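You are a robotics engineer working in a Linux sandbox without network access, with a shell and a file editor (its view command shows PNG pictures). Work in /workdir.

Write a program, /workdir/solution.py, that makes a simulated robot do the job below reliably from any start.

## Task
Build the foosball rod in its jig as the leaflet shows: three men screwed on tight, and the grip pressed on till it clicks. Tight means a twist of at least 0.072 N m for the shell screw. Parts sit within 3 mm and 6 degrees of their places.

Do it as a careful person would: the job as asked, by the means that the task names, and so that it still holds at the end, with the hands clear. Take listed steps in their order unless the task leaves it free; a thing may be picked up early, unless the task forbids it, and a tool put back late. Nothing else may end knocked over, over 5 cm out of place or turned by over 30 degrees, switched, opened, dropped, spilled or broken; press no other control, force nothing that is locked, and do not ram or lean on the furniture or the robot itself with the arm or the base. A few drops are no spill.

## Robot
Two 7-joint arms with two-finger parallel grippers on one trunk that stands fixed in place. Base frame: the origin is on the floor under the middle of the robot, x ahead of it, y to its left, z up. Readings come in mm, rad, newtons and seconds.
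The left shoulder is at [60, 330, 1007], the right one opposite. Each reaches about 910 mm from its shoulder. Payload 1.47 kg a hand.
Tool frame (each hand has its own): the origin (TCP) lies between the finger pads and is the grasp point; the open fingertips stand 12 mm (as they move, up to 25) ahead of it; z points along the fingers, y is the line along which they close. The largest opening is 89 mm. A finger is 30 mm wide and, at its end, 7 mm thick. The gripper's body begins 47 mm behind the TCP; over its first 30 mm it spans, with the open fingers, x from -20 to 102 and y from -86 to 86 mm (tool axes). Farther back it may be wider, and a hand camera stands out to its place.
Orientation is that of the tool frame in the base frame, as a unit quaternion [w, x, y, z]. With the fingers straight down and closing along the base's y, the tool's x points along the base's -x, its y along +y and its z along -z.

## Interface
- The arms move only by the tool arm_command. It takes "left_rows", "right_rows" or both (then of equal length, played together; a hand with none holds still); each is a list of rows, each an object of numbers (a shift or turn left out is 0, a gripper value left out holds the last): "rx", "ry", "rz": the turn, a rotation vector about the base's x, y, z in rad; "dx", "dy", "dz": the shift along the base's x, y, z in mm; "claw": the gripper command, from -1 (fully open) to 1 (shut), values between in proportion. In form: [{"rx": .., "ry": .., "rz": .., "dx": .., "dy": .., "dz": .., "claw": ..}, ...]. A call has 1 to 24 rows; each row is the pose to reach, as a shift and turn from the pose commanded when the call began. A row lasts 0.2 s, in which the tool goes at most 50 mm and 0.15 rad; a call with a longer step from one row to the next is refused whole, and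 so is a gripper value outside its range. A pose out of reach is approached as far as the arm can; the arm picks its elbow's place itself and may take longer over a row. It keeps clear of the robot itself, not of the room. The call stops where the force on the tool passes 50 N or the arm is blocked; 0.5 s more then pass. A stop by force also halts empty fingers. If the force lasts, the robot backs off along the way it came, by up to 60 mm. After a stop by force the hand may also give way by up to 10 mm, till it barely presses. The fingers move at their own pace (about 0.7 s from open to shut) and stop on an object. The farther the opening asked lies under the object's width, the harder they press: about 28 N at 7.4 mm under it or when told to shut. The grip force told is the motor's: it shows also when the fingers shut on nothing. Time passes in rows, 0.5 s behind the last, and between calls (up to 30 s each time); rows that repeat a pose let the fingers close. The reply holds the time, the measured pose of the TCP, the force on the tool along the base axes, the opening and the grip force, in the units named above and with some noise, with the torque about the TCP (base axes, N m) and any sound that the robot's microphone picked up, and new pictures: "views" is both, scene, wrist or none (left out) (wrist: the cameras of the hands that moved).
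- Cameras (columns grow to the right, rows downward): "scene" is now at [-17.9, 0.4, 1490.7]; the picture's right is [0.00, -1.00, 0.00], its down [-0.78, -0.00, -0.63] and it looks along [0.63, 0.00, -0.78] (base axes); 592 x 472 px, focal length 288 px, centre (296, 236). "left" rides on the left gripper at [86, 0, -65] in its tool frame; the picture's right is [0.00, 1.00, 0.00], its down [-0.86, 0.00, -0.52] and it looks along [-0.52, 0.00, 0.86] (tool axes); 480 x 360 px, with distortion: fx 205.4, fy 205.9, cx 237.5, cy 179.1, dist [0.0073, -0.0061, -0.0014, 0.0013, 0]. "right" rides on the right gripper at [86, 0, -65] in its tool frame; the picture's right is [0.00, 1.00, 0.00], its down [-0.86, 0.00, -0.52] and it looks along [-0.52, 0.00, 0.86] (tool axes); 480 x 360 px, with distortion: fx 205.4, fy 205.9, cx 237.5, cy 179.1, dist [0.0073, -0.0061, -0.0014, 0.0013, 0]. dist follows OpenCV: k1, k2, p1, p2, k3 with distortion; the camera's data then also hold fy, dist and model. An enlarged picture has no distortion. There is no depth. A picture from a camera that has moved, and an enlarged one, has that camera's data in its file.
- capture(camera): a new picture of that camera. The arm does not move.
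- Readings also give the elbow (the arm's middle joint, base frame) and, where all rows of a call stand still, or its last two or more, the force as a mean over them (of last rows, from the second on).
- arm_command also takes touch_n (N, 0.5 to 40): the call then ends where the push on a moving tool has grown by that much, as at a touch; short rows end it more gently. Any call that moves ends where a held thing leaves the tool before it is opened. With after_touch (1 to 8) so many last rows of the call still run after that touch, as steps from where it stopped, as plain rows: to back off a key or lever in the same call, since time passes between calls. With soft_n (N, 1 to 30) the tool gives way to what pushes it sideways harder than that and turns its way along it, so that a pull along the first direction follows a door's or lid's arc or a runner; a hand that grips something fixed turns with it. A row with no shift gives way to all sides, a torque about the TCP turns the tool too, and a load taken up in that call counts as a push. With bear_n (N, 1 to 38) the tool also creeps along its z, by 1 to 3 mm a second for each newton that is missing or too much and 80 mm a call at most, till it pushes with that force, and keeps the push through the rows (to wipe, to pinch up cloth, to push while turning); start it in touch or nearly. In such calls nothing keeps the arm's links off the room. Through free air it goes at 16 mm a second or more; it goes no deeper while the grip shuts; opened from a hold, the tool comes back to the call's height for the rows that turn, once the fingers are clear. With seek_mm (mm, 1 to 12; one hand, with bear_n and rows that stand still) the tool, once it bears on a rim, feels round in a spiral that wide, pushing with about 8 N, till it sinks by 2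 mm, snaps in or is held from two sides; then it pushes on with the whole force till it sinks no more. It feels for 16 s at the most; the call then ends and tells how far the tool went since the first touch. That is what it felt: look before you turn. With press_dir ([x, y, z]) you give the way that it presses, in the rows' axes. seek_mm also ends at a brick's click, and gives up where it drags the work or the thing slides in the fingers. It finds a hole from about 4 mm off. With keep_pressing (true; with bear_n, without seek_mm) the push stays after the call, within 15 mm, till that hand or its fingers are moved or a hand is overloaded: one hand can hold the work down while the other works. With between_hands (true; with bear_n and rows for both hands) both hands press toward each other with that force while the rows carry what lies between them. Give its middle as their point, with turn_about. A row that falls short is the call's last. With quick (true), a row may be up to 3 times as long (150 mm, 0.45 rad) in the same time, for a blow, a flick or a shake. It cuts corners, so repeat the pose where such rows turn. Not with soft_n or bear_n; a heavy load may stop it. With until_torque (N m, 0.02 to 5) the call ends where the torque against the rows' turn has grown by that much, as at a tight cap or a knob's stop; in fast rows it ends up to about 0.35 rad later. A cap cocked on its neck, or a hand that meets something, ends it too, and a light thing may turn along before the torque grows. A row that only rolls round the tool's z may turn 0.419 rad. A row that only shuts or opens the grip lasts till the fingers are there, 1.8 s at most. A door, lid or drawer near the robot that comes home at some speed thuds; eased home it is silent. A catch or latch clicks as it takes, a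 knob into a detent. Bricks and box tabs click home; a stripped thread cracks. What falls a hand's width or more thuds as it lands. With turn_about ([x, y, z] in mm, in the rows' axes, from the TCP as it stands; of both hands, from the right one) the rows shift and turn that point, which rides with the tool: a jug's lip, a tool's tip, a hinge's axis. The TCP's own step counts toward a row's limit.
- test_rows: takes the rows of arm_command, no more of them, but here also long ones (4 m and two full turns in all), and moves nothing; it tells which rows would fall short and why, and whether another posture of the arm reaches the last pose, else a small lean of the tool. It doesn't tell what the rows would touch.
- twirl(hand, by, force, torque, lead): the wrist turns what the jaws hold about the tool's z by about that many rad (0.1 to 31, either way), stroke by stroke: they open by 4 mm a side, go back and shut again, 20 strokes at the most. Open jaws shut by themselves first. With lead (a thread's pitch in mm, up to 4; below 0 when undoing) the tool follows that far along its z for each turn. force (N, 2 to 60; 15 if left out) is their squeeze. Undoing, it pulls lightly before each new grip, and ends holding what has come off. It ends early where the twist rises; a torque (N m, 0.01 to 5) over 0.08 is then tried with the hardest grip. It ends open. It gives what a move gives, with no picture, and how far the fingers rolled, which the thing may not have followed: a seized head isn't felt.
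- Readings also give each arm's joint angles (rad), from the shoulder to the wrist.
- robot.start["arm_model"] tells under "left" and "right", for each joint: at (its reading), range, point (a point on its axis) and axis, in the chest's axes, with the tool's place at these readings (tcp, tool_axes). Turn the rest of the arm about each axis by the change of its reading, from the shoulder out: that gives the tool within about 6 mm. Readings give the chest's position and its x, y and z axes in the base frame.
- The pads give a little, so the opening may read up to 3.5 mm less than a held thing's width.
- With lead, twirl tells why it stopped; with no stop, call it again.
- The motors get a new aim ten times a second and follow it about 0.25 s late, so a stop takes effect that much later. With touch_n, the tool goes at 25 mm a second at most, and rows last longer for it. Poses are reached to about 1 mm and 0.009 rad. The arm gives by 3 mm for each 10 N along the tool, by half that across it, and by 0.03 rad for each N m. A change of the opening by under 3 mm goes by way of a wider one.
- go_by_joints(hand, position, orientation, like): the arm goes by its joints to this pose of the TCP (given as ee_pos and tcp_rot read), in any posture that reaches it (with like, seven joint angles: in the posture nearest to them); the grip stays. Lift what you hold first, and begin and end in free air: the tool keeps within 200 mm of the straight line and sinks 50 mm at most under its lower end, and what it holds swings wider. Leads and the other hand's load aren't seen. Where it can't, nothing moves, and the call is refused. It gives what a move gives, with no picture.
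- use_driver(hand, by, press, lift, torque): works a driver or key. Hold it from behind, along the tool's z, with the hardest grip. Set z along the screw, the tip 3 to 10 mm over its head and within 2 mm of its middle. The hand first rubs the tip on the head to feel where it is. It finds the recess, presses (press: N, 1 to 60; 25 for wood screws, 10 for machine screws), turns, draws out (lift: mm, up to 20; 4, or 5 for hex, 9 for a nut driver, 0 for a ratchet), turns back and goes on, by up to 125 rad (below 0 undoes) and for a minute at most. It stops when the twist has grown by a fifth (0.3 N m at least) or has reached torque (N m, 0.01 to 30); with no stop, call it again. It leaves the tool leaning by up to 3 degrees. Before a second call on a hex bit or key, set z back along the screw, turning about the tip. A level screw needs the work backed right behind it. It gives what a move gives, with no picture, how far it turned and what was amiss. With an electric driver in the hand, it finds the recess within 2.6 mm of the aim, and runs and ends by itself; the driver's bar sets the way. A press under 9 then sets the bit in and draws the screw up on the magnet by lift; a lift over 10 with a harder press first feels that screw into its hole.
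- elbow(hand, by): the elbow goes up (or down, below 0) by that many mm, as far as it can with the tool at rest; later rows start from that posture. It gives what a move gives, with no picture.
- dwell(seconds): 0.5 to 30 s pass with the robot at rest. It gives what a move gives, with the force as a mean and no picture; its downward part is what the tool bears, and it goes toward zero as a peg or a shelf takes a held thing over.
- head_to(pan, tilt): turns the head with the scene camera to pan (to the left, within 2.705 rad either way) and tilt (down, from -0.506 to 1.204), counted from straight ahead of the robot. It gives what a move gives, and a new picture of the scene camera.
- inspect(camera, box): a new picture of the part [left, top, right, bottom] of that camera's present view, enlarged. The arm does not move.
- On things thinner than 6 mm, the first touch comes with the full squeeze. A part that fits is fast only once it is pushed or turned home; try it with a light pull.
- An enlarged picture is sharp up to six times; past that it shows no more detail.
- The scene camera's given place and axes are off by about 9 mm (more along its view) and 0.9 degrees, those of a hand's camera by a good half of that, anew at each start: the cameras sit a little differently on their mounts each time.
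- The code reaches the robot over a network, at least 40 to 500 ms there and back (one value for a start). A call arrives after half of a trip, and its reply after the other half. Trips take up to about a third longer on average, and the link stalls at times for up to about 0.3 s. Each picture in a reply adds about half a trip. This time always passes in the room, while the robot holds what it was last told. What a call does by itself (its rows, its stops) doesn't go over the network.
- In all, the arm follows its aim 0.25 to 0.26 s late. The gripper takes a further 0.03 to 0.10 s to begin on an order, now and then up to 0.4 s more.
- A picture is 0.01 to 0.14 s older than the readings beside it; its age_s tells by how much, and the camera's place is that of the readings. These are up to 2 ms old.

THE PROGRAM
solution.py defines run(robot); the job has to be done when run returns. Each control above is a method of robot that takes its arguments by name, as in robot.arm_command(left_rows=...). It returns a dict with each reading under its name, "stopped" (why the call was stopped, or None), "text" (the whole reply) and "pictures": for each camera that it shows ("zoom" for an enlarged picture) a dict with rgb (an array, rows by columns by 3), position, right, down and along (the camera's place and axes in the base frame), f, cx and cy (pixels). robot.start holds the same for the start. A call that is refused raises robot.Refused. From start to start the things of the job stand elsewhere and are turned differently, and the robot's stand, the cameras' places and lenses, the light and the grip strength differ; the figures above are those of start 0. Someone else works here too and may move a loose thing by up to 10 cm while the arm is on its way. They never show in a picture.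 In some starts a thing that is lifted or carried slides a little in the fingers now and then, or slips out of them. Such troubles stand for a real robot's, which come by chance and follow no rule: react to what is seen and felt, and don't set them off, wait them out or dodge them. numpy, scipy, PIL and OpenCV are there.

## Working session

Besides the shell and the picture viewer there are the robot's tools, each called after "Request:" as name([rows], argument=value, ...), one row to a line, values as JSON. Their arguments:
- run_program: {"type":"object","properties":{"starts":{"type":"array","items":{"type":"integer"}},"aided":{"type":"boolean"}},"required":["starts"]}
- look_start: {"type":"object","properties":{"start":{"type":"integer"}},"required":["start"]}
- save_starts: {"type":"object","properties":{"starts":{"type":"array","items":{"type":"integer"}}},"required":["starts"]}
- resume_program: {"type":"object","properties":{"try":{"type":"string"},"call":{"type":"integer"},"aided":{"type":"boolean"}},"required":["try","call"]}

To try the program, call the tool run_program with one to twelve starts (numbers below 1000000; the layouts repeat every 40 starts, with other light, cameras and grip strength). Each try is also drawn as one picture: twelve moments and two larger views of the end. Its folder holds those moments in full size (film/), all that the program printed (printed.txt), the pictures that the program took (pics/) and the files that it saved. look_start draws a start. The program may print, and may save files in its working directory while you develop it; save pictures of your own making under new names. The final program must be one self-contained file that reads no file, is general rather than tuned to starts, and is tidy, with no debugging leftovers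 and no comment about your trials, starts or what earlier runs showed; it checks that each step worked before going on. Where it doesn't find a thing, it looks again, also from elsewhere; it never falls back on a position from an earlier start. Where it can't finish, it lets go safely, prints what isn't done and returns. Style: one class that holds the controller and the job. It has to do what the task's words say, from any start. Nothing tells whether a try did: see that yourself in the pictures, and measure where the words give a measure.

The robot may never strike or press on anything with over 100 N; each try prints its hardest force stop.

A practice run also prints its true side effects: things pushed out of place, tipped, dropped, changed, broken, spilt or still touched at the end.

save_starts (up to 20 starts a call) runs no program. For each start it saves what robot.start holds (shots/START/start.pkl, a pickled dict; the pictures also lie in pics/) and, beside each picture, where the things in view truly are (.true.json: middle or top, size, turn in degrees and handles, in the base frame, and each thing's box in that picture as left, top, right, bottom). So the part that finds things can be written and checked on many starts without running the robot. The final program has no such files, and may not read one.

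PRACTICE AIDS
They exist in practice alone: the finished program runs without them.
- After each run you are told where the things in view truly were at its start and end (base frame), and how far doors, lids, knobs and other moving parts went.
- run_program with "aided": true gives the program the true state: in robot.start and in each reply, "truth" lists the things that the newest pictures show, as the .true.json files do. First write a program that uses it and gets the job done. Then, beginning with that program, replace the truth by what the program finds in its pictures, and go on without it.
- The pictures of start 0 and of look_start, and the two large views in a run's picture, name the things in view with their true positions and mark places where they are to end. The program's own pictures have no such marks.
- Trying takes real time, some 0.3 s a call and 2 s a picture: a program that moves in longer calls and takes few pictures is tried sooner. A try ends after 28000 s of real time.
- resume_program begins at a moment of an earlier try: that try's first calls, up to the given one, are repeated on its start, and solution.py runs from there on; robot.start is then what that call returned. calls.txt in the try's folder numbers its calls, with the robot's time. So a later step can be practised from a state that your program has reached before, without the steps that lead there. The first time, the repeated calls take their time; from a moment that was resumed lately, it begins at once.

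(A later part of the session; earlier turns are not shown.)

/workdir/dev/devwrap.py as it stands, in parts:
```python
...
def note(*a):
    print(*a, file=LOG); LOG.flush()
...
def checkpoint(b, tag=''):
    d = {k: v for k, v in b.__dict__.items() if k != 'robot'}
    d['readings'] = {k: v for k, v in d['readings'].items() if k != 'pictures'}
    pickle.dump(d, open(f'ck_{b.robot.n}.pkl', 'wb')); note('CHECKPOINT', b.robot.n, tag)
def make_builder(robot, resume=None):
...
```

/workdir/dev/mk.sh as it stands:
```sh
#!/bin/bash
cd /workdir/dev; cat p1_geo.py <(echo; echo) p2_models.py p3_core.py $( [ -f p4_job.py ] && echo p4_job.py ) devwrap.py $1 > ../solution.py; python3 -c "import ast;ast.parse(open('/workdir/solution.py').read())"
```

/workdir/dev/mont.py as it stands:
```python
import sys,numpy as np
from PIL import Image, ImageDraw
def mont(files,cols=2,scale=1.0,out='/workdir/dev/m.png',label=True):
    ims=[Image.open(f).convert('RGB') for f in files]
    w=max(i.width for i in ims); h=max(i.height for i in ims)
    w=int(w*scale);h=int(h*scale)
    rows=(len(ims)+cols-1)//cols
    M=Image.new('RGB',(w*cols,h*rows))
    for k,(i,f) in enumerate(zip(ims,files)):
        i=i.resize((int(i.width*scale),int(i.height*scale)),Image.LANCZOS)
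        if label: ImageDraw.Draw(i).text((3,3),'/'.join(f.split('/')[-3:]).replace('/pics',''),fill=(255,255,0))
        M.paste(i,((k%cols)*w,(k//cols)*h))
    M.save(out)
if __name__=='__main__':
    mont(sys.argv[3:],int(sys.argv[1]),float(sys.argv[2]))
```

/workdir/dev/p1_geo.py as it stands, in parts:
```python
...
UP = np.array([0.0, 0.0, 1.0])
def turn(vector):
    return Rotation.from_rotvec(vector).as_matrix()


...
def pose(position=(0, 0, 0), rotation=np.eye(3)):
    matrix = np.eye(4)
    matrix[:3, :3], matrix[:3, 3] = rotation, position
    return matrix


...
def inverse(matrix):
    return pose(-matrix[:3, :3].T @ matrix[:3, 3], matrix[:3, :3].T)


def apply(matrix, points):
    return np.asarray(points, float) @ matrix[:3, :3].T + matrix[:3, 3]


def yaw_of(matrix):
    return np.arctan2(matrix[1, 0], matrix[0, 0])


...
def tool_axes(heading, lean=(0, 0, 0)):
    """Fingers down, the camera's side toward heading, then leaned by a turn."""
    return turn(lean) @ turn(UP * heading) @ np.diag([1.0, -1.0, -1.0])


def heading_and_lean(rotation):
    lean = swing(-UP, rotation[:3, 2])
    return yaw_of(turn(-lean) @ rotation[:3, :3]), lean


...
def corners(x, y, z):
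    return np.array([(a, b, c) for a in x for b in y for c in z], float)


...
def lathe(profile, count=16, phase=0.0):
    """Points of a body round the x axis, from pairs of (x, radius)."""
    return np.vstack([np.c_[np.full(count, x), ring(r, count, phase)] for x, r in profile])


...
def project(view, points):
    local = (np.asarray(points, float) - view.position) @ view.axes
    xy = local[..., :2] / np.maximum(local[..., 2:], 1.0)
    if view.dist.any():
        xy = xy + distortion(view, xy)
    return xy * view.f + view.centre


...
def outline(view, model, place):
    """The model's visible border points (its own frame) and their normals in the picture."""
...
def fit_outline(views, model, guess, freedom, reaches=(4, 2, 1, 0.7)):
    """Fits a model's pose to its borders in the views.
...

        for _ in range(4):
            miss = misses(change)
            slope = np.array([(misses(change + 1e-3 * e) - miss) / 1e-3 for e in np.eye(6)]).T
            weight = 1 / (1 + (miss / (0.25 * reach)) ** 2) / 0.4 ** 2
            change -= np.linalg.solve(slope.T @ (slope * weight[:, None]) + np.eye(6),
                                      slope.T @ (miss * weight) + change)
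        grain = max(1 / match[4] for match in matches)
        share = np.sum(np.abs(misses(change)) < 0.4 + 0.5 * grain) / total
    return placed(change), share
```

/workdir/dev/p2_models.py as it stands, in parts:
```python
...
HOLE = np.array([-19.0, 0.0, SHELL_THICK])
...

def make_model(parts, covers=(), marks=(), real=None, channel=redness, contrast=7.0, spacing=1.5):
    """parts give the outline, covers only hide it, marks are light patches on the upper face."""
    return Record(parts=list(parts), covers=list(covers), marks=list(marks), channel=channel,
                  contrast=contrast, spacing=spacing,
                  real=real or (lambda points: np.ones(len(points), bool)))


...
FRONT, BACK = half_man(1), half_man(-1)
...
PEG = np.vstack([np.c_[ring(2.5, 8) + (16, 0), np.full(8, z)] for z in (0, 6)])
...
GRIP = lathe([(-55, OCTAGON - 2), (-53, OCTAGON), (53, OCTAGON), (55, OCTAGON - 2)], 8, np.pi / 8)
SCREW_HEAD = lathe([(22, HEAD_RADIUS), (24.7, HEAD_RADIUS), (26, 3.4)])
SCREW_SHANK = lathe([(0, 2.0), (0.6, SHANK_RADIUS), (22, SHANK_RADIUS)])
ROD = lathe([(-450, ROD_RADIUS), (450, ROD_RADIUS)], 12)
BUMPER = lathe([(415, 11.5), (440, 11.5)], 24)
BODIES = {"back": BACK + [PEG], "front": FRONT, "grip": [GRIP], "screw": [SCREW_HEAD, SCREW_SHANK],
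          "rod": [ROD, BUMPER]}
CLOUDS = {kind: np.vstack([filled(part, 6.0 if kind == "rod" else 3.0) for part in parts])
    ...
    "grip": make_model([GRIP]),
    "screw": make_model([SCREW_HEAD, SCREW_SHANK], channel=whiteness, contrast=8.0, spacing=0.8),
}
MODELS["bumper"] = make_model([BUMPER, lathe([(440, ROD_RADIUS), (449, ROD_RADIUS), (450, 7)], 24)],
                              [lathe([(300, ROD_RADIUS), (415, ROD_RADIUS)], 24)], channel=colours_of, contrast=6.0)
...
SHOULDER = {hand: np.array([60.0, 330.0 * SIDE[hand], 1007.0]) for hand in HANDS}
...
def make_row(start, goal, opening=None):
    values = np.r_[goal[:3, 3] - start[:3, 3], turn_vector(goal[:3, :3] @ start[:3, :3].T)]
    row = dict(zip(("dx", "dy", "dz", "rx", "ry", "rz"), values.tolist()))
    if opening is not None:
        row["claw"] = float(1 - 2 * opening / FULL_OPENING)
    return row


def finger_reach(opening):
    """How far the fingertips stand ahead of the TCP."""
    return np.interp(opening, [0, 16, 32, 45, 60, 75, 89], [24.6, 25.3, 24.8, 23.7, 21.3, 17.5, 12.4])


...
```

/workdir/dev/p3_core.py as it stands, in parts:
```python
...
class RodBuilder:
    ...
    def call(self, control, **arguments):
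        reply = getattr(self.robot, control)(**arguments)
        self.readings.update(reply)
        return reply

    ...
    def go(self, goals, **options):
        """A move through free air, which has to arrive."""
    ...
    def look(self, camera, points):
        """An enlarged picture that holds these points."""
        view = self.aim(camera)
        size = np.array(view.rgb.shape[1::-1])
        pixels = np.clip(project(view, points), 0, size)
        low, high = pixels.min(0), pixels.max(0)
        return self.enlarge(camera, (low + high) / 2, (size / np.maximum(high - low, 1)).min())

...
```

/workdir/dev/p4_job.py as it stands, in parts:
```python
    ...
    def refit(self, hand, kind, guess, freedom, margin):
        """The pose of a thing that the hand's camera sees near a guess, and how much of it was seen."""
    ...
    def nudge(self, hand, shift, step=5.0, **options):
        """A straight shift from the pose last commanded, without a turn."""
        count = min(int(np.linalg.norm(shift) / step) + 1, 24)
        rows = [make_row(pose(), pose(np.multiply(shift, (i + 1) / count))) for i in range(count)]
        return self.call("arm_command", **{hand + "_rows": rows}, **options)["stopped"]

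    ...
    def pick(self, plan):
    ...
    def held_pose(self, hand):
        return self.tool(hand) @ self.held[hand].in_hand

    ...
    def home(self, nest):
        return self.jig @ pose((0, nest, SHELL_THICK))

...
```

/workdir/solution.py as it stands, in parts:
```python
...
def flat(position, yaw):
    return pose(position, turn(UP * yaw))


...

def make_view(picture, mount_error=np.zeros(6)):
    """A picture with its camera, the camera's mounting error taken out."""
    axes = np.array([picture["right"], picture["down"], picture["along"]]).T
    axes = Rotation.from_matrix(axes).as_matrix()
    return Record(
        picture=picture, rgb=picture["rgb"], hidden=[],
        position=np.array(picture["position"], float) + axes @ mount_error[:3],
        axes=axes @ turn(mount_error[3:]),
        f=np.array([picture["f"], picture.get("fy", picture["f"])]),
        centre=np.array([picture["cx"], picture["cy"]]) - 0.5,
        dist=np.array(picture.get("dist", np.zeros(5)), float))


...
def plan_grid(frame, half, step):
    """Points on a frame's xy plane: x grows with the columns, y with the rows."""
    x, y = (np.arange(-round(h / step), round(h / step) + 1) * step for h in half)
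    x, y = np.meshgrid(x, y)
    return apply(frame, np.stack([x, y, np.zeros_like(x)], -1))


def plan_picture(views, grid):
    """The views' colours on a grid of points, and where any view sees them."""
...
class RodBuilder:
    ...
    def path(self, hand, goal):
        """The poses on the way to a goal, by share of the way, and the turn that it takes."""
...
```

View /workdir/dev/m.png

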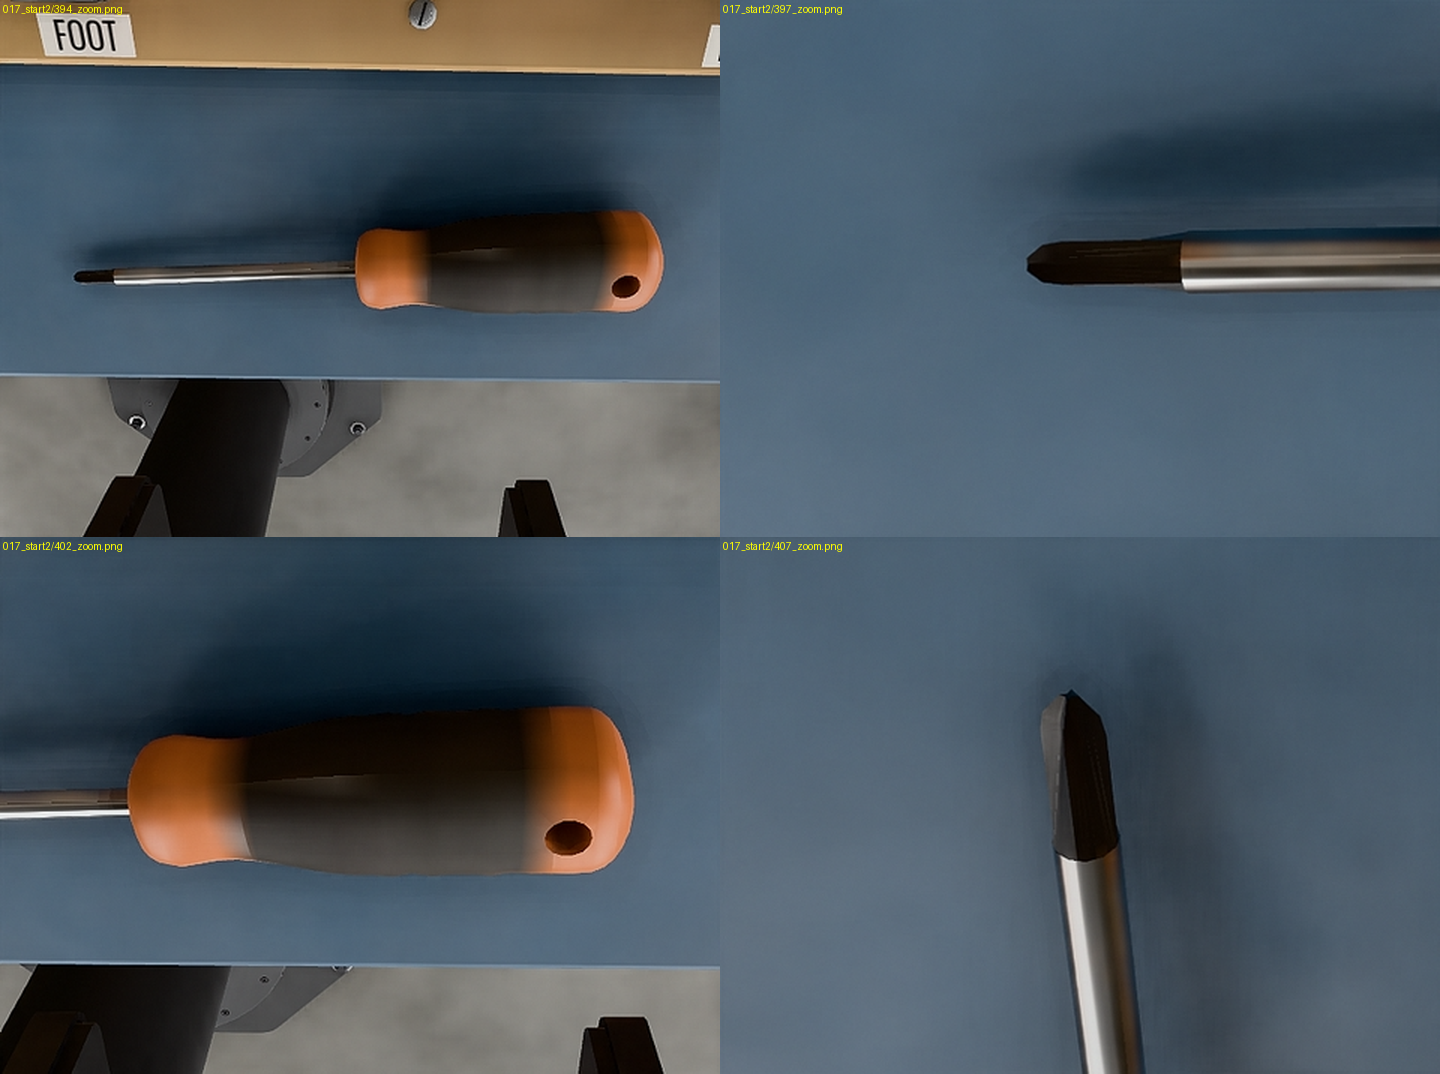

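```bash
cd /workdir; cat > dev/s7.py <<'EOF'
import sys; sys.path.insert(0,'/workdir')
from solution import *
import solution, pickle, json, glob
ck=pickle.load(open('/workdir/runs/014_start2/ck_318.pkl','rb'))
def load(f,cam='right'):
    d=json.load(open(f'/workdir/runs/{f}.json')); 
    rgb=cv2.imread(f'/workdir/runs/{f}.png')[...,::-1].copy()
    return make_view(dict(rgb=rgb,**d),ck['mount_error'][cam])
if __name__=='__main__':
  ims=[]
  for f in ['394','397','402','407']:
    v=load(f'017_start2/pics/{f}_zoom')
    fr=flat((482.5,-206,755.5),np.radians(94.4))
    k=6
    g=plan_grid(fr,(110,24),1/k)
    c,s=plan_picture([v],g); c=c.astype(np.uint8)
    for x in range(-110,111,10):
        cv2.line(c,((x+110)*k,0),((x+110)*k,8),(255,255,0)); cv2.putText(c,str(x),((x+110)*k-10,22),0,0.35,(255,255,0))
    for y in range(-20,21,5):
        c[(y+24)*k,::6]=(0,255,0)
    ims.append(c)
  cv2.imwrite('/workdir/dev/m1.png',np.vstack(ims)[...,::-1])
EOF
python3 dev/s7.py
```

```text
(no output)
```

View /workdir/dev/m1.png

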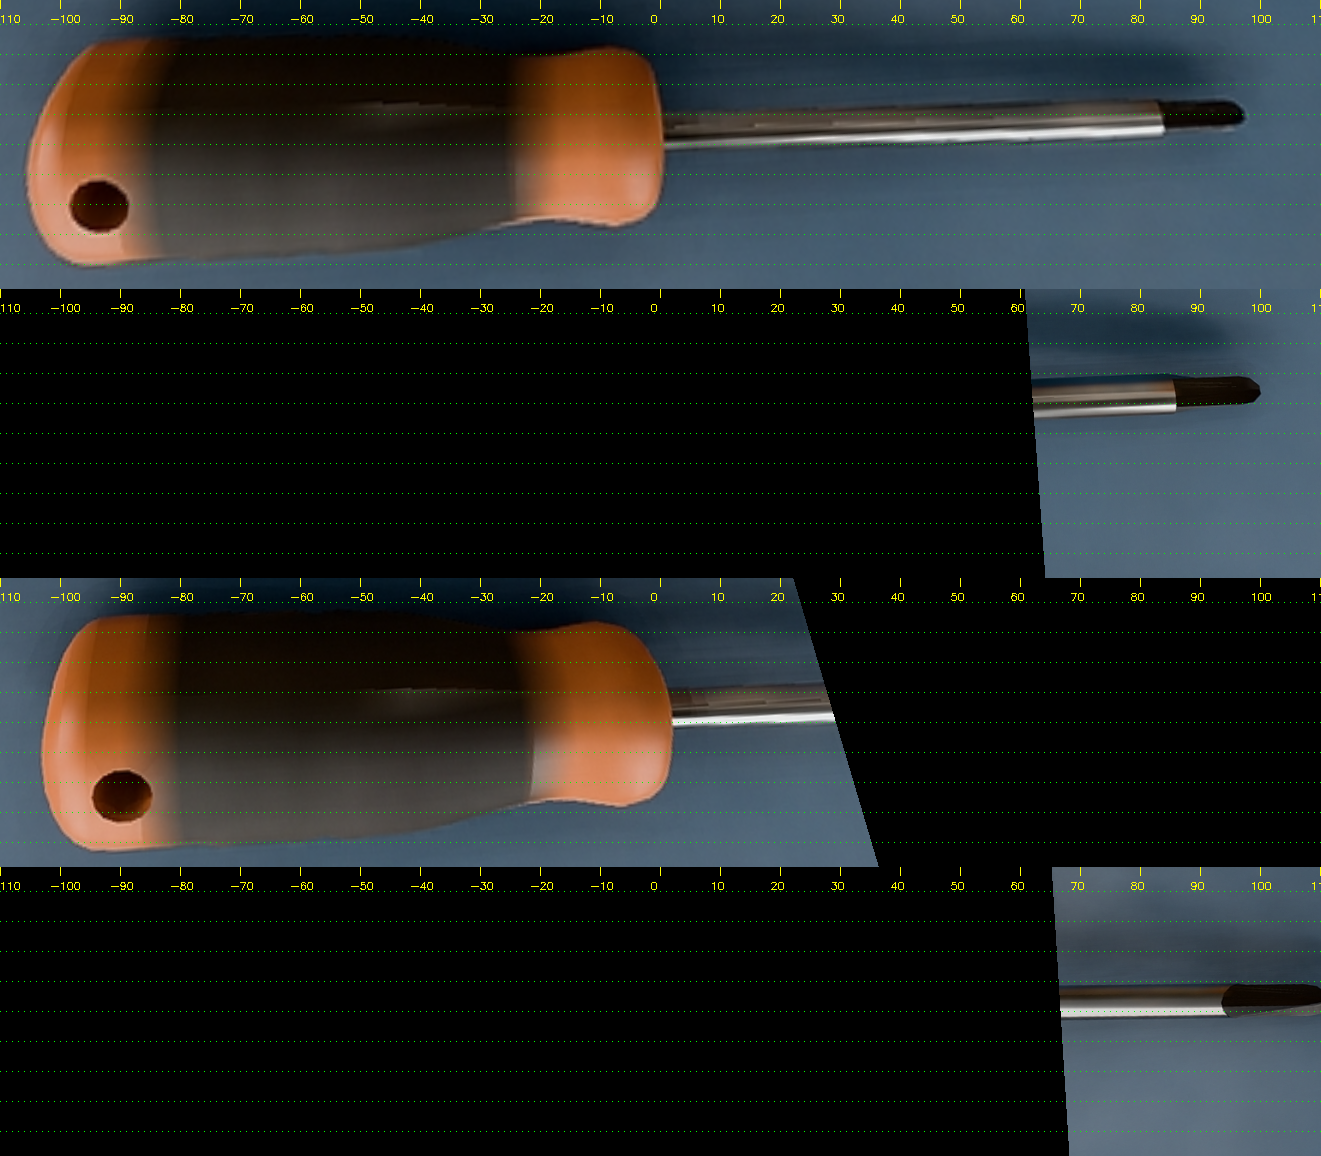

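```bash
cd /workdir; cat > dev/s8.py <<'EOF'
from s7 import *
views=[load(f'017_start2/pics/{f}_zoom') for f in ['394','397','402','407']]
for v in views: v.hidden=[]
HANDLE=lathe([(-102,6),(-100,12),(-96,15.5),(-90,16.6),(-60,16.6),(-42,15.8),(-20,12.6)],24)
COLLAR=lathe([(-20,12.6),(-9,13.8),(-4,12.6),(-1,9.5),(0,5)],24)
BLADE=lathe([(0,3),(88,3),(98,2.5),(102,0.6)],12)
m=make_model([HANDLE,COLLAR,BLADE],channel=colours_of,contrast=6.0)
g=flat((482.5,-206,754),np.radians(93.6))@pose((0,0,0),turn((0,0.03,0)))
p,s=fit_outline(views,m,g,(3,3,3,0.001,0.05,0.03),(4,2,1,0.7))
print(p[:3,3],np.degrees(yaw_of(p)),p[2,0],s, apply(p,[(102,0,0),(-60,0,0)]))
ims=[]
for v in views:
    im=cv2.resize(v.rgb,None,fx=1.5,fy=1.5,interpolation=cv2.INTER_CUBIC); pts,n=outline(v,m,p)
    for q in project(v,apply(p,pts)): cv2.circle(im,tuple(np.round(((q+.5)*1.5-.5)*16).astype(int)),14,(0,255,0),-1,cv2.LINE_AA,4)
    ims.append(im[:530,:715])
cv2.imwrite('/workdir/dev/m1.png',np.vstack([np.hstack(ims[:2]),np.hstack(ims[2:])])[...,::-1])
EOF
cd dev; python3 s8.py
```

```text
[ 483.25 -205.29  752.25] 94.83947246381898 -0.08840096892383774 0.8877887788778878 [[ 474.68 -104.05  743.24]
 [ 488.29 -264.84  757.56]]
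```

View /workdir/dev/m1.png

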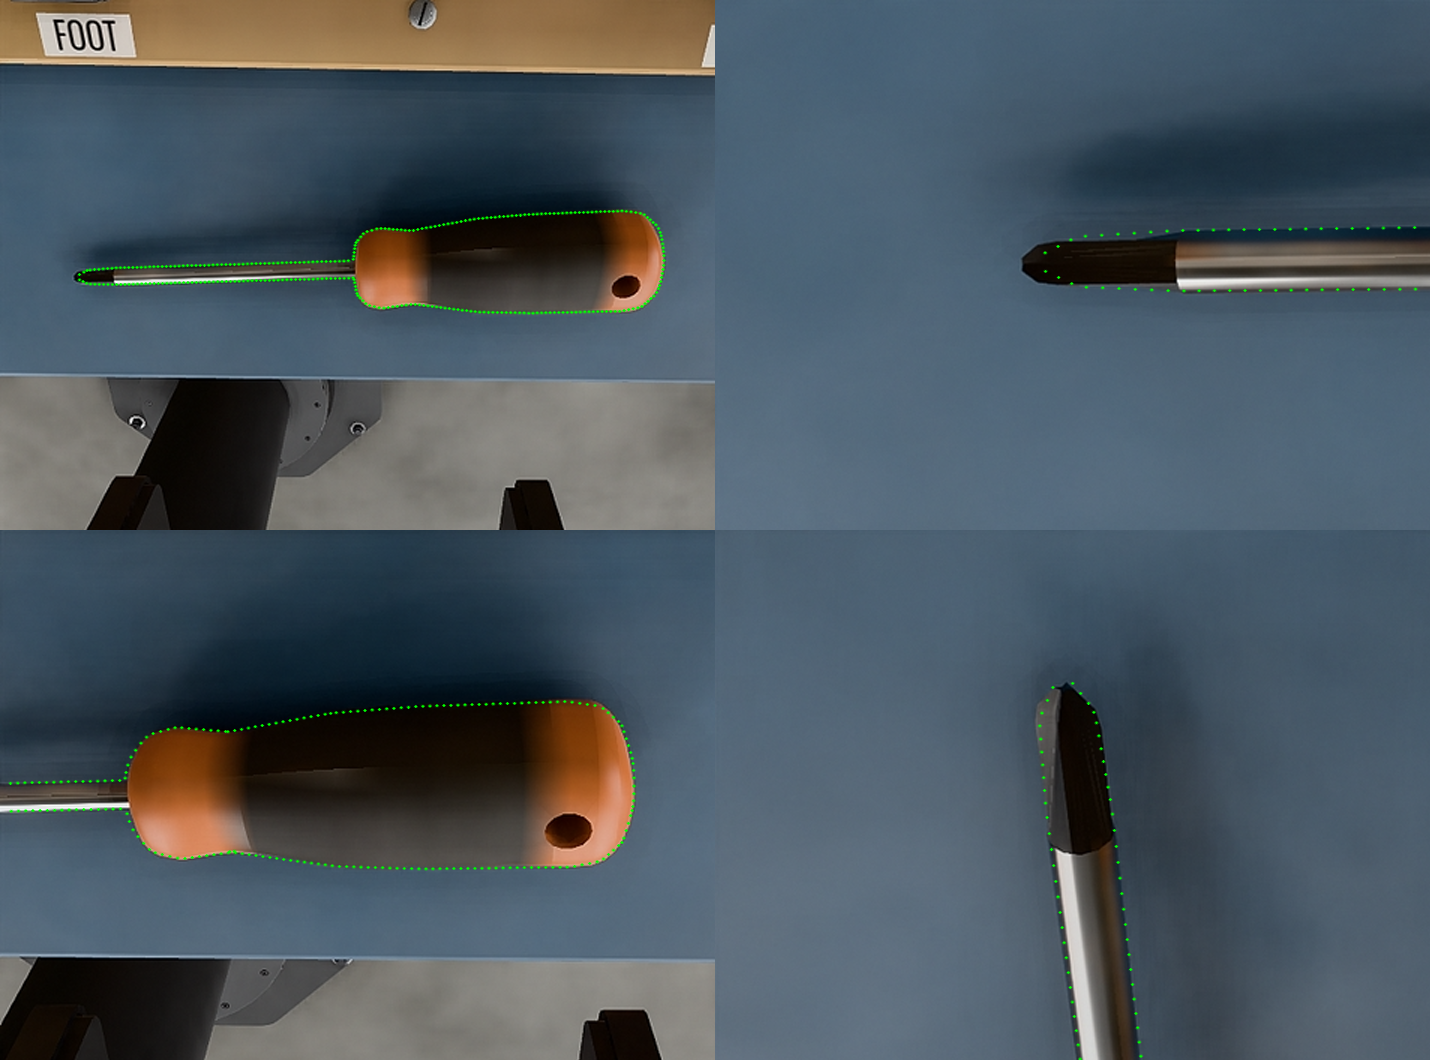

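```bash
cd /workdir/dev; cat > s9.py <<'EOF'
from s7 import *
V={f:load(f'017_start2/pics/{f}_zoom') for f in ['394','397','402','407']}
def tri(obs):
    r=least_squares(lambda p:np.concatenate([project(V[f],p)-((np.array(q)+.5)/1.5-.5) for f,q in obs.items()]),[480,-110,750]); print(r.x,r.fun); return r.x
a=tri({'394':(74,277),'397':(307,267),'407':(352,153)})
b=tri({'394':(114,276),'397':(461,264),'407':(368,308)})
c=tri({'394':(626,286),'402':(568,831-530)})
print(np.linalg.norm(a-b))
EOF
python3 s9.py; grep "name" ../runs/017_start2/log.txt | head -1
```

```text
[ 475.22 -102.9   745.01] [-1.47  0.31  0.31 -0.47 -0.33  0.13]
[ 476.75 -118.67  747.32] [-0.8   0.52  1.35  2.66  2.26 -1.55]
[ 487.64 -292.85  773.38] [ 0.05  0.1  -0.03 -0.06]
16.015012994154603
[{'name': 'cross screwdriver', 'centre': [482.0, -206.0, 755.0], 'size': [204.0, 34.0, 31.0], 'yaw': 94.0, 'tilt': 0, 'foot_top_z': [740.0, 771.0], 'handles': [[487.0, -262.0, 755.0]]}]
```

```bash
cd /workdir/dev; python3 - <<'EOF'
s=open('p2_models.py').read()
s=s.replace('''BODIES = {"back": BACK + [PEG], "front": FRONT, "grip": [GRIP], "screw": [SCREW_HEAD, SCREW_SHANK],
          "rod": [ROD, BUMPER]}''','''DRIVER_TIP, HANDLE_WIDTH = np.array([103.0, 0.0, 0.0]), 33.0
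DRIVER = [lathe([(-102, 6), (-100, 12), (-96, 15.5), (-90, 16.6), (-60, 16.6), (-42, 15.8), (-20, 12.6)], 24),
          lathe([(-20, 12.6), (-9, 13.8), (-4, 12.6), (-1, 9.5), (0, 5)], 24),
          lathe([(0, 3), (88, 3), (99, 2.5), (103, 0.6)], 12)]
BODIES = {"back": BACK + [PEG], "front": FRONT, "grip": [GRIP], "screw": [SCREW_HEAD, SCREW_SHANK],
          "rod": [ROD, BUMPER], "driver": DRIVER}''')
s=s.replace('''contrast=8.0, spacing=0.8),
}''','''contrast=8.0, spacing=0.8),
    "driver": make_model(DRIVER, channel=colours_of, contrast=6.0),
}''')
open('p2_models.py','w').write(s)
EOF
cat > x4.py <<'EOF'
def tr(b,o=None):
    o=b.call('inspect',camera='scene',box=[200,150,400,300])
    note([ (t['name'][-8:],t['centre'],t['yaw'],t['tilt']) for t in o['truth'] if ('shell' in t['name'] and abs(t['centre'][1]-60)<5) or 'driver' in t['name']])
def run(robot):
    b = make_builder(robot, ('014', 318)); b.robot.n=336
    try:
        hand='right'
        b.nudge(hand,UP*60,step=20)
        b.things=[t for t in b.things if not (t.kind=='screw' and t.pose[2,3]>750)]
        d=Record(kind='driver',pose=flat((483.2,-205.3,753),np.radians(94.7))@pose((0,0,0),turn((0,0.07,0))),done=False)
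        b.things.append(d); b.clutter=b.clutter[b.clutter[:,0]>700]
        rot=tool_axes(yaw_of(d.pose)+np.pi)@turn((0,-0.2,0))
        note(rot[:,2])
        tool=pose(apply(d.pose,(-58,0,0))-rot[:,2]*(finger_reach(33)-12),rot)
        plan=Record(hand=hand,thing=d,in_hand=inverse(tool)@d.pose,width=33,opening=50)
        b.pick(plan); tr(b)
        b.nudge(hand,UP*190,step=30)
        hole = apply(b.home(190), HOLE); head=hole+UP*5
        out=np.arctan2(*(head-SHOULDER[hand])[1::-1])
        def work(az,h):
            # driver vertical, tool pointing along az
            R=turn((0,np.pi/2,0)); t=pose((0,0,0),R)@inverse(d.in_hand)
            a=np.arctan2(t[1,2],t[0,2])
            R=turn(UP*(az-a))@R
            return pose(head+UP*h-R@DRIVER_TIP,R)@inverse(d.in_hand)
        g=work(out+0.7,40); note(g, heading_and_lean(g))
        x,y,z,w=Rotation.from_matrix(g[:3,:3]).as_quat().tolist()
        b.call('go_by_joints',hand=hand,position=g[:3,3].tolist(),orientation=[w,x,y,z],like=[out,-0.3,0,1.2,0,-0.5,0])
        note(b.readings[hand+'_joint angles'], b.readings[hand+'_elbow'])
        b.call('capture',camera='right'); b.call('capture',camera='scene'); tr(b)
        place,share=b.refit(hand,'driver',b.held_pose(hand),(3,0.3,2,0.001,0.05,0.01),8)
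        b.look(hand,apply(place,DRIVER_TIP)+corners(*[(-20,20)]*3))
        tip=apply(b.held_pose(hand),DRIVER_TIP)
        o=b.call('test_rows',right_rows=[make_row(b.tool(hand),work(out+0.7-a,40)) for a in np.arange(1,17)*0.12]); note(o['text'][:600])
        checkpoint(b,'held')
    except Exception:
        print(traceback.format_exc())
EOF
./mk.sh x4.py
```

```text
(no output)
```

Request:
resume_program(try="015_start2", call=336, aided=true)

```text
start 2: the program ran to its end; ended at 675 s after 4 calls; force stops 0; side effects: none; picture: runs/018_start2/film.png
truly, at the start (base frame, mm): foosball man back shell middle [520.0, 176.0, 749.0], turned -88.0 degrees; foosball man front shell middle [498.0, -425.0, 746.0], turned 111.0 degrees; foosball man back shell middle [525.0, 234.0, 749.0], turned -90.0 degrees; foosball man front shell middle [517.0, -523.0, 746.0], turned 95.0 degrees; foosball man back shell middle [520.0, 333.0, 749.0], turned 165.0 degrees; foosball man front shell middle [544.0, -645.0, 746.0], turned -108.0 degrees; spare foosball rod middle [764.0, -130.0, 760.0], turned -180.0 degrees; shell screw middle [452.0, -46.0, 753.0], turned -68.0 degrees; shell screw middle [462.0, -14.0, 753.0], turned 54.0 degrees; shell screw middle [727.0, -141.0, 753.0], turned 114.0 degrees; rod grip middle [696.0, -493.0, 756.0], turned -6.0 degrees; cross screwdriver middle [482.0, -206.0, 755.0], turned 94.0 degrees
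truly, at the end (base frame, mm): foosball man back shell middle [626.0, -320.0, 767.0], turned -90.0 degrees; foosball man front shell middle [626.0, -130.0, 777.0], turned -90.0 degrees; foosball man back shell middle [626.0, -130.0, 767.0], turned -90.0 degrees; foosball man front shell middle [626.0, 61.0, 777.0], turned -91.0 degrees; foosball man back shell middle [626.0, 60.0, 767.0], turned -91.0 degrees; foosball man front shell middle [626.0, -319.0, 777.0], turned -91.0 degrees; spare foosball rod middle [643.0, -130.0, 771.0], turned -180.0 degrees; shell screw middle [462.0, -14.0, 753.0], turned 54.0 degrees; shell screw middle [727.0, -141.0, 753.0], turned 114.0 degrees; cross screwdriver middle [482.0, -206.0, 755.0], turned 94.0 degrees
Traceback (most recent call last):
  File "solution.py", line 1360, in run
    b.pick(plan); tr(b)
    ~~~~~~^^^^^^
  File "solution.py", line 1148, in pick
    raise Trouble(f"the {thing.kind} is not where it was")
<run_path>.Trouble: the driver is not where it was
```

```bash
cd /workdir; cat runs/018_start2/printed.txt; cut -c1-330 runs/018_start2/log.txt; P=runs/018_start2; python3 dev/mont.py 3 1 $(ls $P/pics/*.png | tail -6) $P/fit*.png
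```

```text
Traceback (most recent call last):
  File "solution.py", line 1360, in run
    b.pick(plan); tr(b)
    ~~~~~~^^^^^^
  File "solution.py", line 1148, in pick
    raise Trouble(f"the {thing.kind} is not where it was")
<run_path>.Trouble: the driver is not where it was

   #337 t671   rx4 [625.0, 59.4, 868.3] F[-0.5, 0.4, -0.5] T[-0.03, -0.02, -0.03] w14.7 g0.0  
[-0.02  0.2  -0.98]
   #338 t673 go_by_joints {'hand': 'right', 'position': [488.1477843253435, -265.4810665460612, 872.2867803292577], 'orientation': [-0.06763894454228406, 0.7318316541763108, -0.6741333094174959, -0.07342808904353298], 'like': [0.036110511866282814, 0.12839271684718823, 0.0, 2.3024017953313956, 0.0, 0.7107981414112094, 1.52487636
   #339 t675   rx4 [488.8, -264.8, 819.3] F[-0.8, 0.0, 0.3] T[-0.01, -0.03, 0.01] w49.6 g0.0  
   #340 t0 inspect {'camera': 'right', 'box': [113.0, 104.0, 334.0, 270.0]}   
FIT driver share 0.60 moved [-1.68  0.61 -0.57] [-0.2  -1.52 -7.42] in jig [-160.33  -77.24   -5.59]
```

View /workdir/dev/m.png

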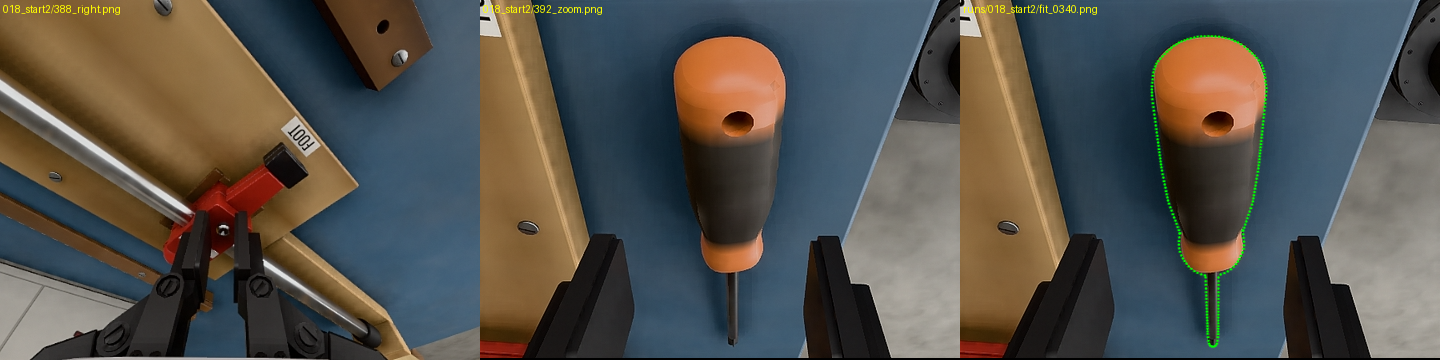

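```bash
cd /workdir/dev; python3 - <<'EOF'
s=open('p2_models.py').read()
s=s.replace("contrast=7.0, spacing=1.5):","contrast=7.0, spacing=1.5, slack=0.4):").replace("contrast=contrast, spacing=spacing,","contrast=contrast, spacing=spacing, slack=slack,")
s=s.replace("make_model(DRIVER, channel=colours_of, contrast=6.0)","make_model(DRIVER, channel=colours_of, contrast=6.0, slack=1.0)")
open('p2_models.py','w').write(s)
s=open('p1_geo.py').read()
s=s.replace("< 0.4 + 0.5 * grain)","< model.slack + 0.5 * grain)")
open('p1_geo.py','w').write(s)
EOF
./mk.sh x4.py
```

```text
(no output)
```

Request:
resume_program(try="015_start2", call=336, aided=true)

```text
start 2: the program ran to its end; ended at 685 s after 14 calls; force stops 0; side effects: fr driver is still touched; picture: runs/019_start2/film.png
truly, at the start (base frame, mm): foosball man back shell middle [520.0, 176.0, 749.0], turned -88.0 degrees; foosball man front shell middle [498.0, -425.0, 746.0], turned 111.0 degrees; foosball man back shell middle [525.0, 234.0, 749.0], turned -90.0 degrees; foosball man front shell middle [517.0, -523.0, 746.0], turned 95.0 degrees; foosball man back shell middle [520.0, 333.0, 749.0], turned 165.0 degrees; foosball man front shell middle [544.0, -645.0, 746.0], turned -108.0 degrees; spare foosball rod middle [764.0, -130.0, 760.0], turned -180.0 degrees; shell screw middle [452.0, -46.0, 753.0], turned -68.0 degrees; shell screw middle [462.0, -14.0, 753.0], turned 54.0 degrees; shell screw middle [727.0, -141.0, 753.0], turned 114.0 degrees; rod grip middle [696.0, -493.0, 756.0], turned -6.0 degrees; cross screwdriver middle [482.0, -206.0, 755.0], turned 94.0 degrees
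truly, at the end (base frame, mm): foosball man back shell middle [626.0, -320.0, 767.0], turned -90.0 degrees; foosball man front shell middle [626.0, -130.0, 777.0], turned -90.0 degrees; foosball man back shell middle [626.0, -130.0, 767.0], turned -90.0 degrees; foosball man front shell middle [626.0, 61.0, 777.0], turned -91.0 degrees; foosball man back shell middle [626.0, 60.0, 767.0], turned -91.0 degrees; foosball man front shell middle [626.0, -319.0, 777.0], turned -91.0 degrees; spare foosball rod middle [643.0, -130.0, 771.0], turned -180.0 degrees; shell screw middle [624.0, 60.0, 775.0], turned -102.0 degrees; shell screw middle [462.0, -14.0, 753.0], turned 54.0 degrees; shell screw middle [727.0, -141.0, 753.0], turned 114.0 degrees; rod grip middle [696.0, -493.0, 756.0], turned -6.0 degrees; cross screwdriver middle [481.0, -204.0, 969.0], turned 95.0 degrees
Traceback (most recent call last):
  File "solution.py", line 1372, in run
    b.call('go_by_joints',hand=hand,position=g[:3,3].tolist(),orientation=[w,x,y,z],like=[out,-0.3,0,1.2,0,-0.5,0])
    ~~~~~~^^^^^^^^^^^^^^^^^^^^^^^^^^^^^^^^^^^^^^^^^^^^^^^^^^^^^^^^^^^^^^^^^^^^^^^^^^^^^^^^^^^^^^^^^^^^^^^^^^^^^^^^^
  File "solution.py", line 798, in call
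    reply = getattr(self.robot, control)(**arguments)
  File "solution.py", line 1313, in g
    o = f(**k)
Refused: it found no way there; nothing moved
```

```bash
cd /workdir; P=runs/019_start2; cat $P/printed.txt; cut -c1-330 $P/log.txt;  python3 dev/mont.py 3 1 $(ls $P/pics/*.png | tail -6) $P/fit*.png
```

```text
Traceback (most recent call last):
  File "solution.py", line 1372, in run
    b.call('go_by_joints',hand=hand,position=g[:3,3].tolist(),orientation=[w,x,y,z],like=[out,-0.3,0,1.2,0,-0.5,0])
    ~~~~~~^^^^^^^^^^^^^^^^^^^^^^^^^^^^^^^^^^^^^^^^^^^^^^^^^^^^^^^^^^^^^^^^^^^^^^^^^^^^^^^^^^^^^^^^^^^^^^^^^^^^^^^^^
  File "solution.py", line 798, in call
    reply = getattr(self.robot, control)(**arguments)
  File "solution.py", line 1313, in g
    o = f(**k)
Refused: it found no way there; nothing moved

   #337 t671   rx4 [625.0, 59.4, 868.3] F[-0.5, 0.4, -0.5] T[-0.03, -0.02, -0.03] w14.7 g0.0  
[-0.02  0.2  -0.98]
   #338 t673 go_by_joints {'hand': 'right', 'position': [488.1477843253435, -265.4810665460612, 872.2867803292577], 'orientation': [-0.06763894454228406, 0.7318316541763108, -0.6741333094174959, -0.07342808904353298], 'like': [0.036110511866282814, 0.12839271684718823, 0.0, 2.3024017953313956, 0.0, 0.7107981414112094, 1.52487636
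   #339 t675   rx4 [488.3, -264.2, 818.2] F[-0.9, 0.8, 0.3] T[-0.03, 0.0, 0.01] w49.5 g0.1  
   #340 t0 inspect {'camera': 'right', 'box': [112.0, 104.0, 335.0, 271.0]}   
FIT driver share 0.82 moved [-1.8   0.42 -0.58] [-0.21 -1.78 -7.94] in jig [-160.13  -77.34   -5.59]
   #341 t676   rx2 [486.7, -268.0, 788.3] F[-0.2, 0.2, -0.6] T[0.01, -0.02, -0.02] w49.5 g0.1  
   #342 t677   rx2 [487.7, -268.3, 787.0] F[0.1, 0.8, 0.4] T[-0.03, 0.05, -0.01] w49.5 g0.0  
   #343 t678  {'touch_n': 4} rx4 [487.7, -266.0, 770.6] F[-0.2, 0.3, 0.4] T[0.03, -0.02, -0.02] w49.5 g0.0  
   #344 t679   rx2 [486.8, -267.1, 770.7] F[0.0, -0.3, -0.7] T[-0.01, 0.01, 0.02] w49.5 g0.0  
   #345 t680   rx2 [487.8, -268.2, 768.8] F[0.7, -0.1, -0.2] T[-0.01, -0.01, 0.01] w49.5 g0.0  
   #346 t681   rx1 [487.8, -268.2, 768.9] F[0.2, 1.2, 0.3] T[0.0, 0.01, 0.0] w33.5 g27.7  
   #347 t683   rx3 [488.1, -268.1, 793.7] F[-0.8, 0.2, -0.4] T[-0.07, -0.02, 0.0] w33.5 g27.7  
   #348 t0 inspect {'camera': 'scene', 'box': [200, 150, 400, 300]}   
[('nt shell', [626.0, 61.0, 777.0], -91.0, 0), ('ck shell', [626.0, 60.0, 767.0], -91.0, 0), ('ll screw', [624.0, 60.0, 775.0], -102.0, 0), ('ewdriver', [483.0, -205.0, 780.0], 95.0, 0)]
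   #349 t685   rx7 [486.3, -267.1, 981.8] F[-0.8, -0.3, -2.0] T[-0.05, 0.02, 0.01] w33.5 g28.0 q[-0.15, -0.14, 0.19, 2.15, 0.25, 1.14, 1.42]  
[[  0.07   0.97   0.25 620.59]
 [  0.26  -0.26   0.93  48.36]
 [  0.96   0.    -0.27 993.1 ]
 [  0.     0.     0.     1.  ]] (np.float64(1.3054944865319837), array([ 1.26, -0.34,  0.  ]))
   REFUSED go_by_joints it found no way there; nothing moved
```

View /workdir/dev/m.png

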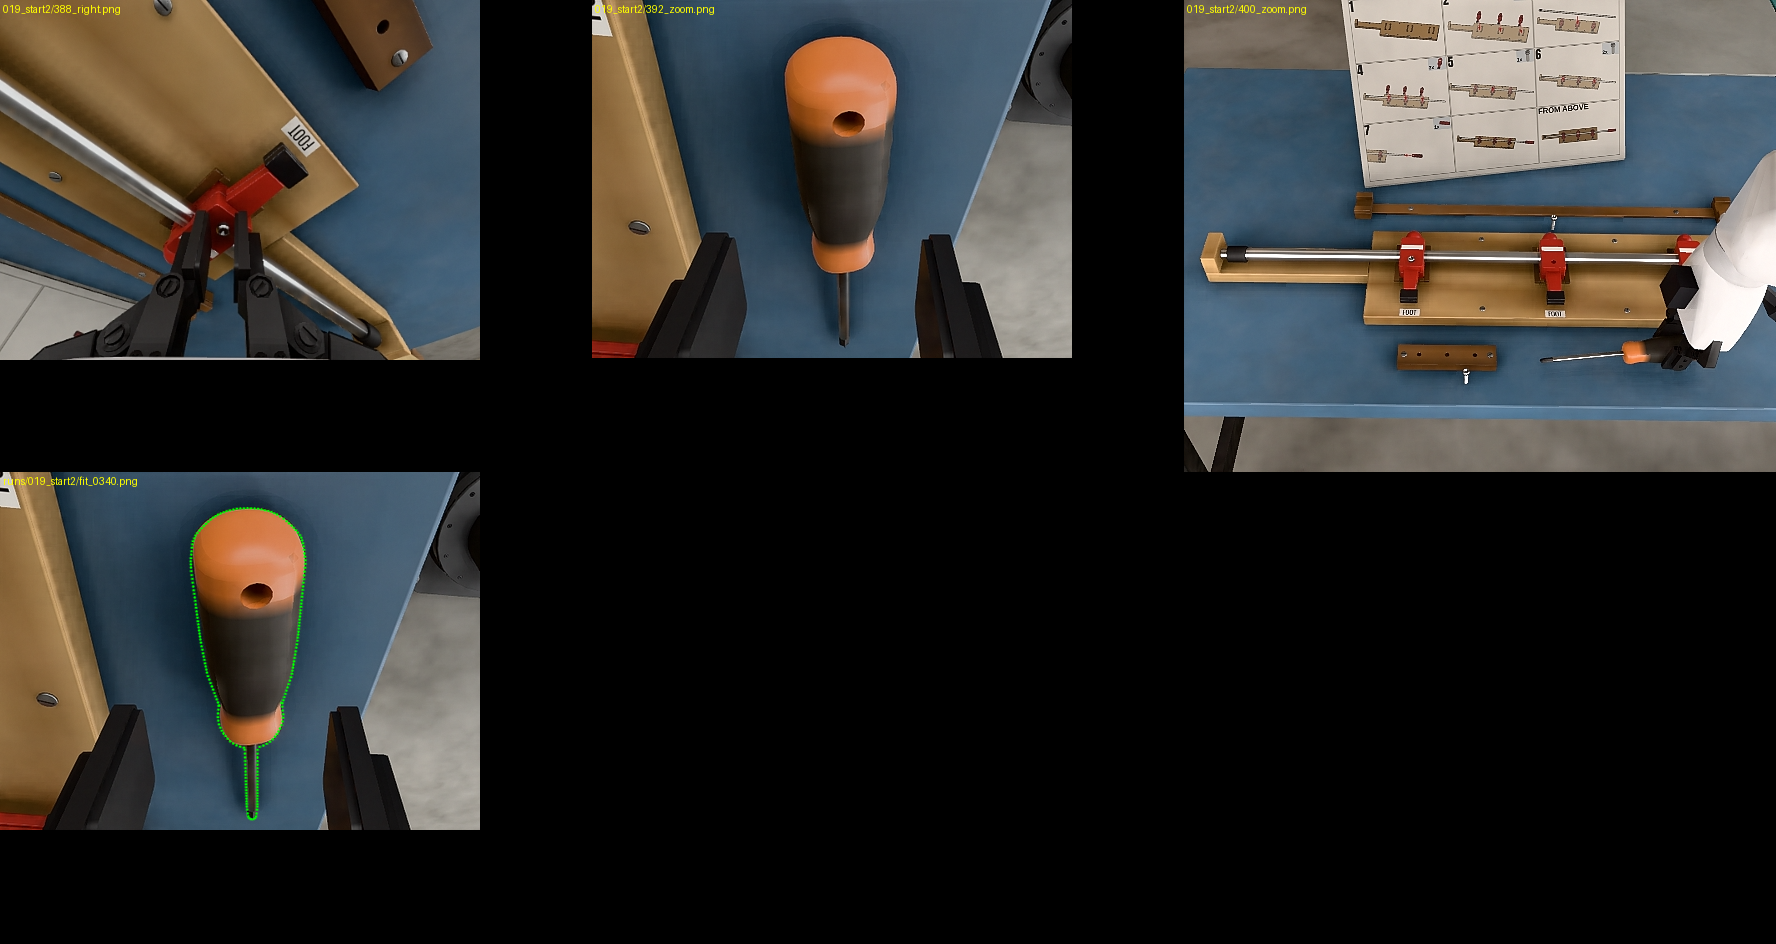

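```bash
cd /workdir; python3 - <<'EOF'
import pickle
s=pickle.load(open('shots/2/start.pkl','rb'))
for h in ('left','right'):
    m=s['arm_model'][h]
    print(h, {k:v for k,v in m.items() if k!='joints'} if isinstance(m,dict) else '')
    for j in m['joints']: print(j)
print(s['text'][-900:])
EOF
```

```text
left {'at': [0.69482, -0.25272, -0.24574, 2.06699, -0.06283, 1.32052, -2.66948], 'range': [[-3.05433, 3.05433], [-2.02458, 2.05949], [-3.05433, 3.05433], [-0.05236, 3.15905], [-3.05433, 3.05433], [-1.65806, 3.10669], [-3.05433, 3.05433]], 'point': [[60.0, 330.0, 0.0], [60.0, 330.0, 0.0], [3.7, 376.9, 283.7], [49.8, 355.2, 296.4], [364.6, 199.9, 286.5], [364.6, 199.9, 286.5], [432.3, 165.3, 189.5]], 'axis': [[0.0, 0.0, -1.0], [0.6402, 0.7682, 0.0], [0.1921, -0.1601, -0.9682], [0.44, 0.8959, -0.0609], [-0.8629, 0.4406, 0.2477], [0.4548, 0.8906, 0.0], [0.0, -0.0001, 1.0]], 'slides': [False, False, False, False, False, False, False], 'tcp': [432.3, 165.3, 39.7], 'tool_axes': [[-1.0, 0.0, 0.0], [0.0, 1.0, 0.0001], [0.0, 0.0001, -1.0]]}Traceback (most recent call last):
  File "<stdin>", line 6, in <module>
KeyError: 'joints'
```

```bash
cd /workdir/dev; python3 - <<'EOF'
s=open('x4.py').read()
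a=s.index("        x,y,z,w=Rotation"); b=s.index("        note(b.readings[hand+'_joint angles']")
s=s[:a]+"""        b.go({hand:pose(b.tool(hand)[:3,3],tool_axes(out))})
        b.go({hand:work(out,40)})
        b.go({hand:g})
"""+s[b:]
open('x4.py','w').write(s)
EOF
./mk.sh x4.py
```

```text
(no output)
```

Request:
resume_program(try="015_start2", call=336, aided=true)

```text
start 2: the program ran to its end; ended at 697 s after 22 calls; force stops 0; side effects: fr driver is still touched; picture: runs/020_start2/film.png
truly, at the start (base frame, mm): foosball man back shell middle [520.0, 176.0, 749.0], turned -88.0 degrees; foosball man front shell middle [498.0, -425.0, 746.0], turned 111.0 degrees; foosball man back shell middle [525.0, 234.0, 749.0], turned -90.0 degrees; foosball man front shell middle [517.0, -523.0, 746.0], turned 95.0 degrees; foosball man back shell middle [520.0, 333.0, 749.0], turned 165.0 degrees; foosball man front shell middle [544.0, -645.0, 746.0], turned -108.0 degrees; spare foosball rod middle [764.0, -130.0, 760.0], turned -180.0 degrees; shell screw middle [452.0, -46.0, 753.0], turned -68.0 degrees; shell screw middle [462.0, -14.0, 753.0], turned 54.0 degrees; shell screw middle [727.0, -141.0, 753.0], turned 114.0 degrees; rod grip middle [696.0, -493.0, 756.0], turned -6.0 degrees; cross screwdriver middle [482.0, -206.0, 755.0], turned 94.0 degrees
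truly, at the end (base frame, mm): foosball man back shell middle [626.0, -320.0, 767.0], turned -90.0 degrees; foosball man front shell middle [626.0, -130.0, 777.0], turned -90.0 degrees; foosball man back shell middle [626.0, -130.0, 767.0], turned -90.0 degrees; foosball man front shell middle [626.0, 61.0, 777.0], turned -91.0 degrees; foosball man back shell middle [626.0, 60.0, 767.0], turned -91.0 degrees; foosball man front shell middle [626.0, -319.0, 777.0], turned -91.0 degrees; spare foosball rod middle [643.0, -130.0, 771.0], turned -180.0 degrees; shell screw middle [624.0, 60.0, 775.0], turned -102.0 degrees; rod grip middle [696.0, -493.0, 756.0], turned -6.0 degrees; cross screwdriver middle [625.0, 58.0, 929.0], turned -100.0 degrees; leaflet middle [940.0, -46.0, 873.0], turned -80.0 degrees
Traceback (most recent call last):
  File "solution.py", line 1379, in run
    o=b.call('test_rows',right_rows=[make_row(b.tool(hand),work(out+0.7-a,40)) for a in np.arange(1,17)*0.12]); note(o['text'][:600])
  File "solution.py", line 798, in call
    reply = getattr(self.robot, control)(**arguments)
  File "solution.py", line 1319, in g
    t = ' '.join(f"{h[0]}x{len(k.get(h+'_rows',[]))} {np.round(o[h+'_ee_pos'],1).tolist()} F{o[h+'_contact_force']} T{o[h+'_ft_torque']} w{o[h+'_gripper_width']} g{o[h+'_grasp_force']}" + (f" q{np.round(o[h+'_joint angles'],2).tolist()}" if len(k.get(h+'_rows',[]))>5 else '') for h in hs)
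  File "solution.py", line 1319, in <genexpr>
    t = ' '.join(f"{h[0]}x{len(k.get(h+'_rows',[]))} {np.round(o[h+'_ee_pos'],1).tolist()} F{o[h+'_contact_force']} T{o[h+'_ft_torque']} w{o[h+'_gripper_width']} g{o[h+'_grasp_force']}" + (f" q{np.round(o[h+'_joint angles'],2).tolist()}" if len(k.get(h+'_rows',[]))>5 else '') for h in hs)
                                                               ~^^^^^^^^^^^^^
KeyError: 'right_ee_pos'
```

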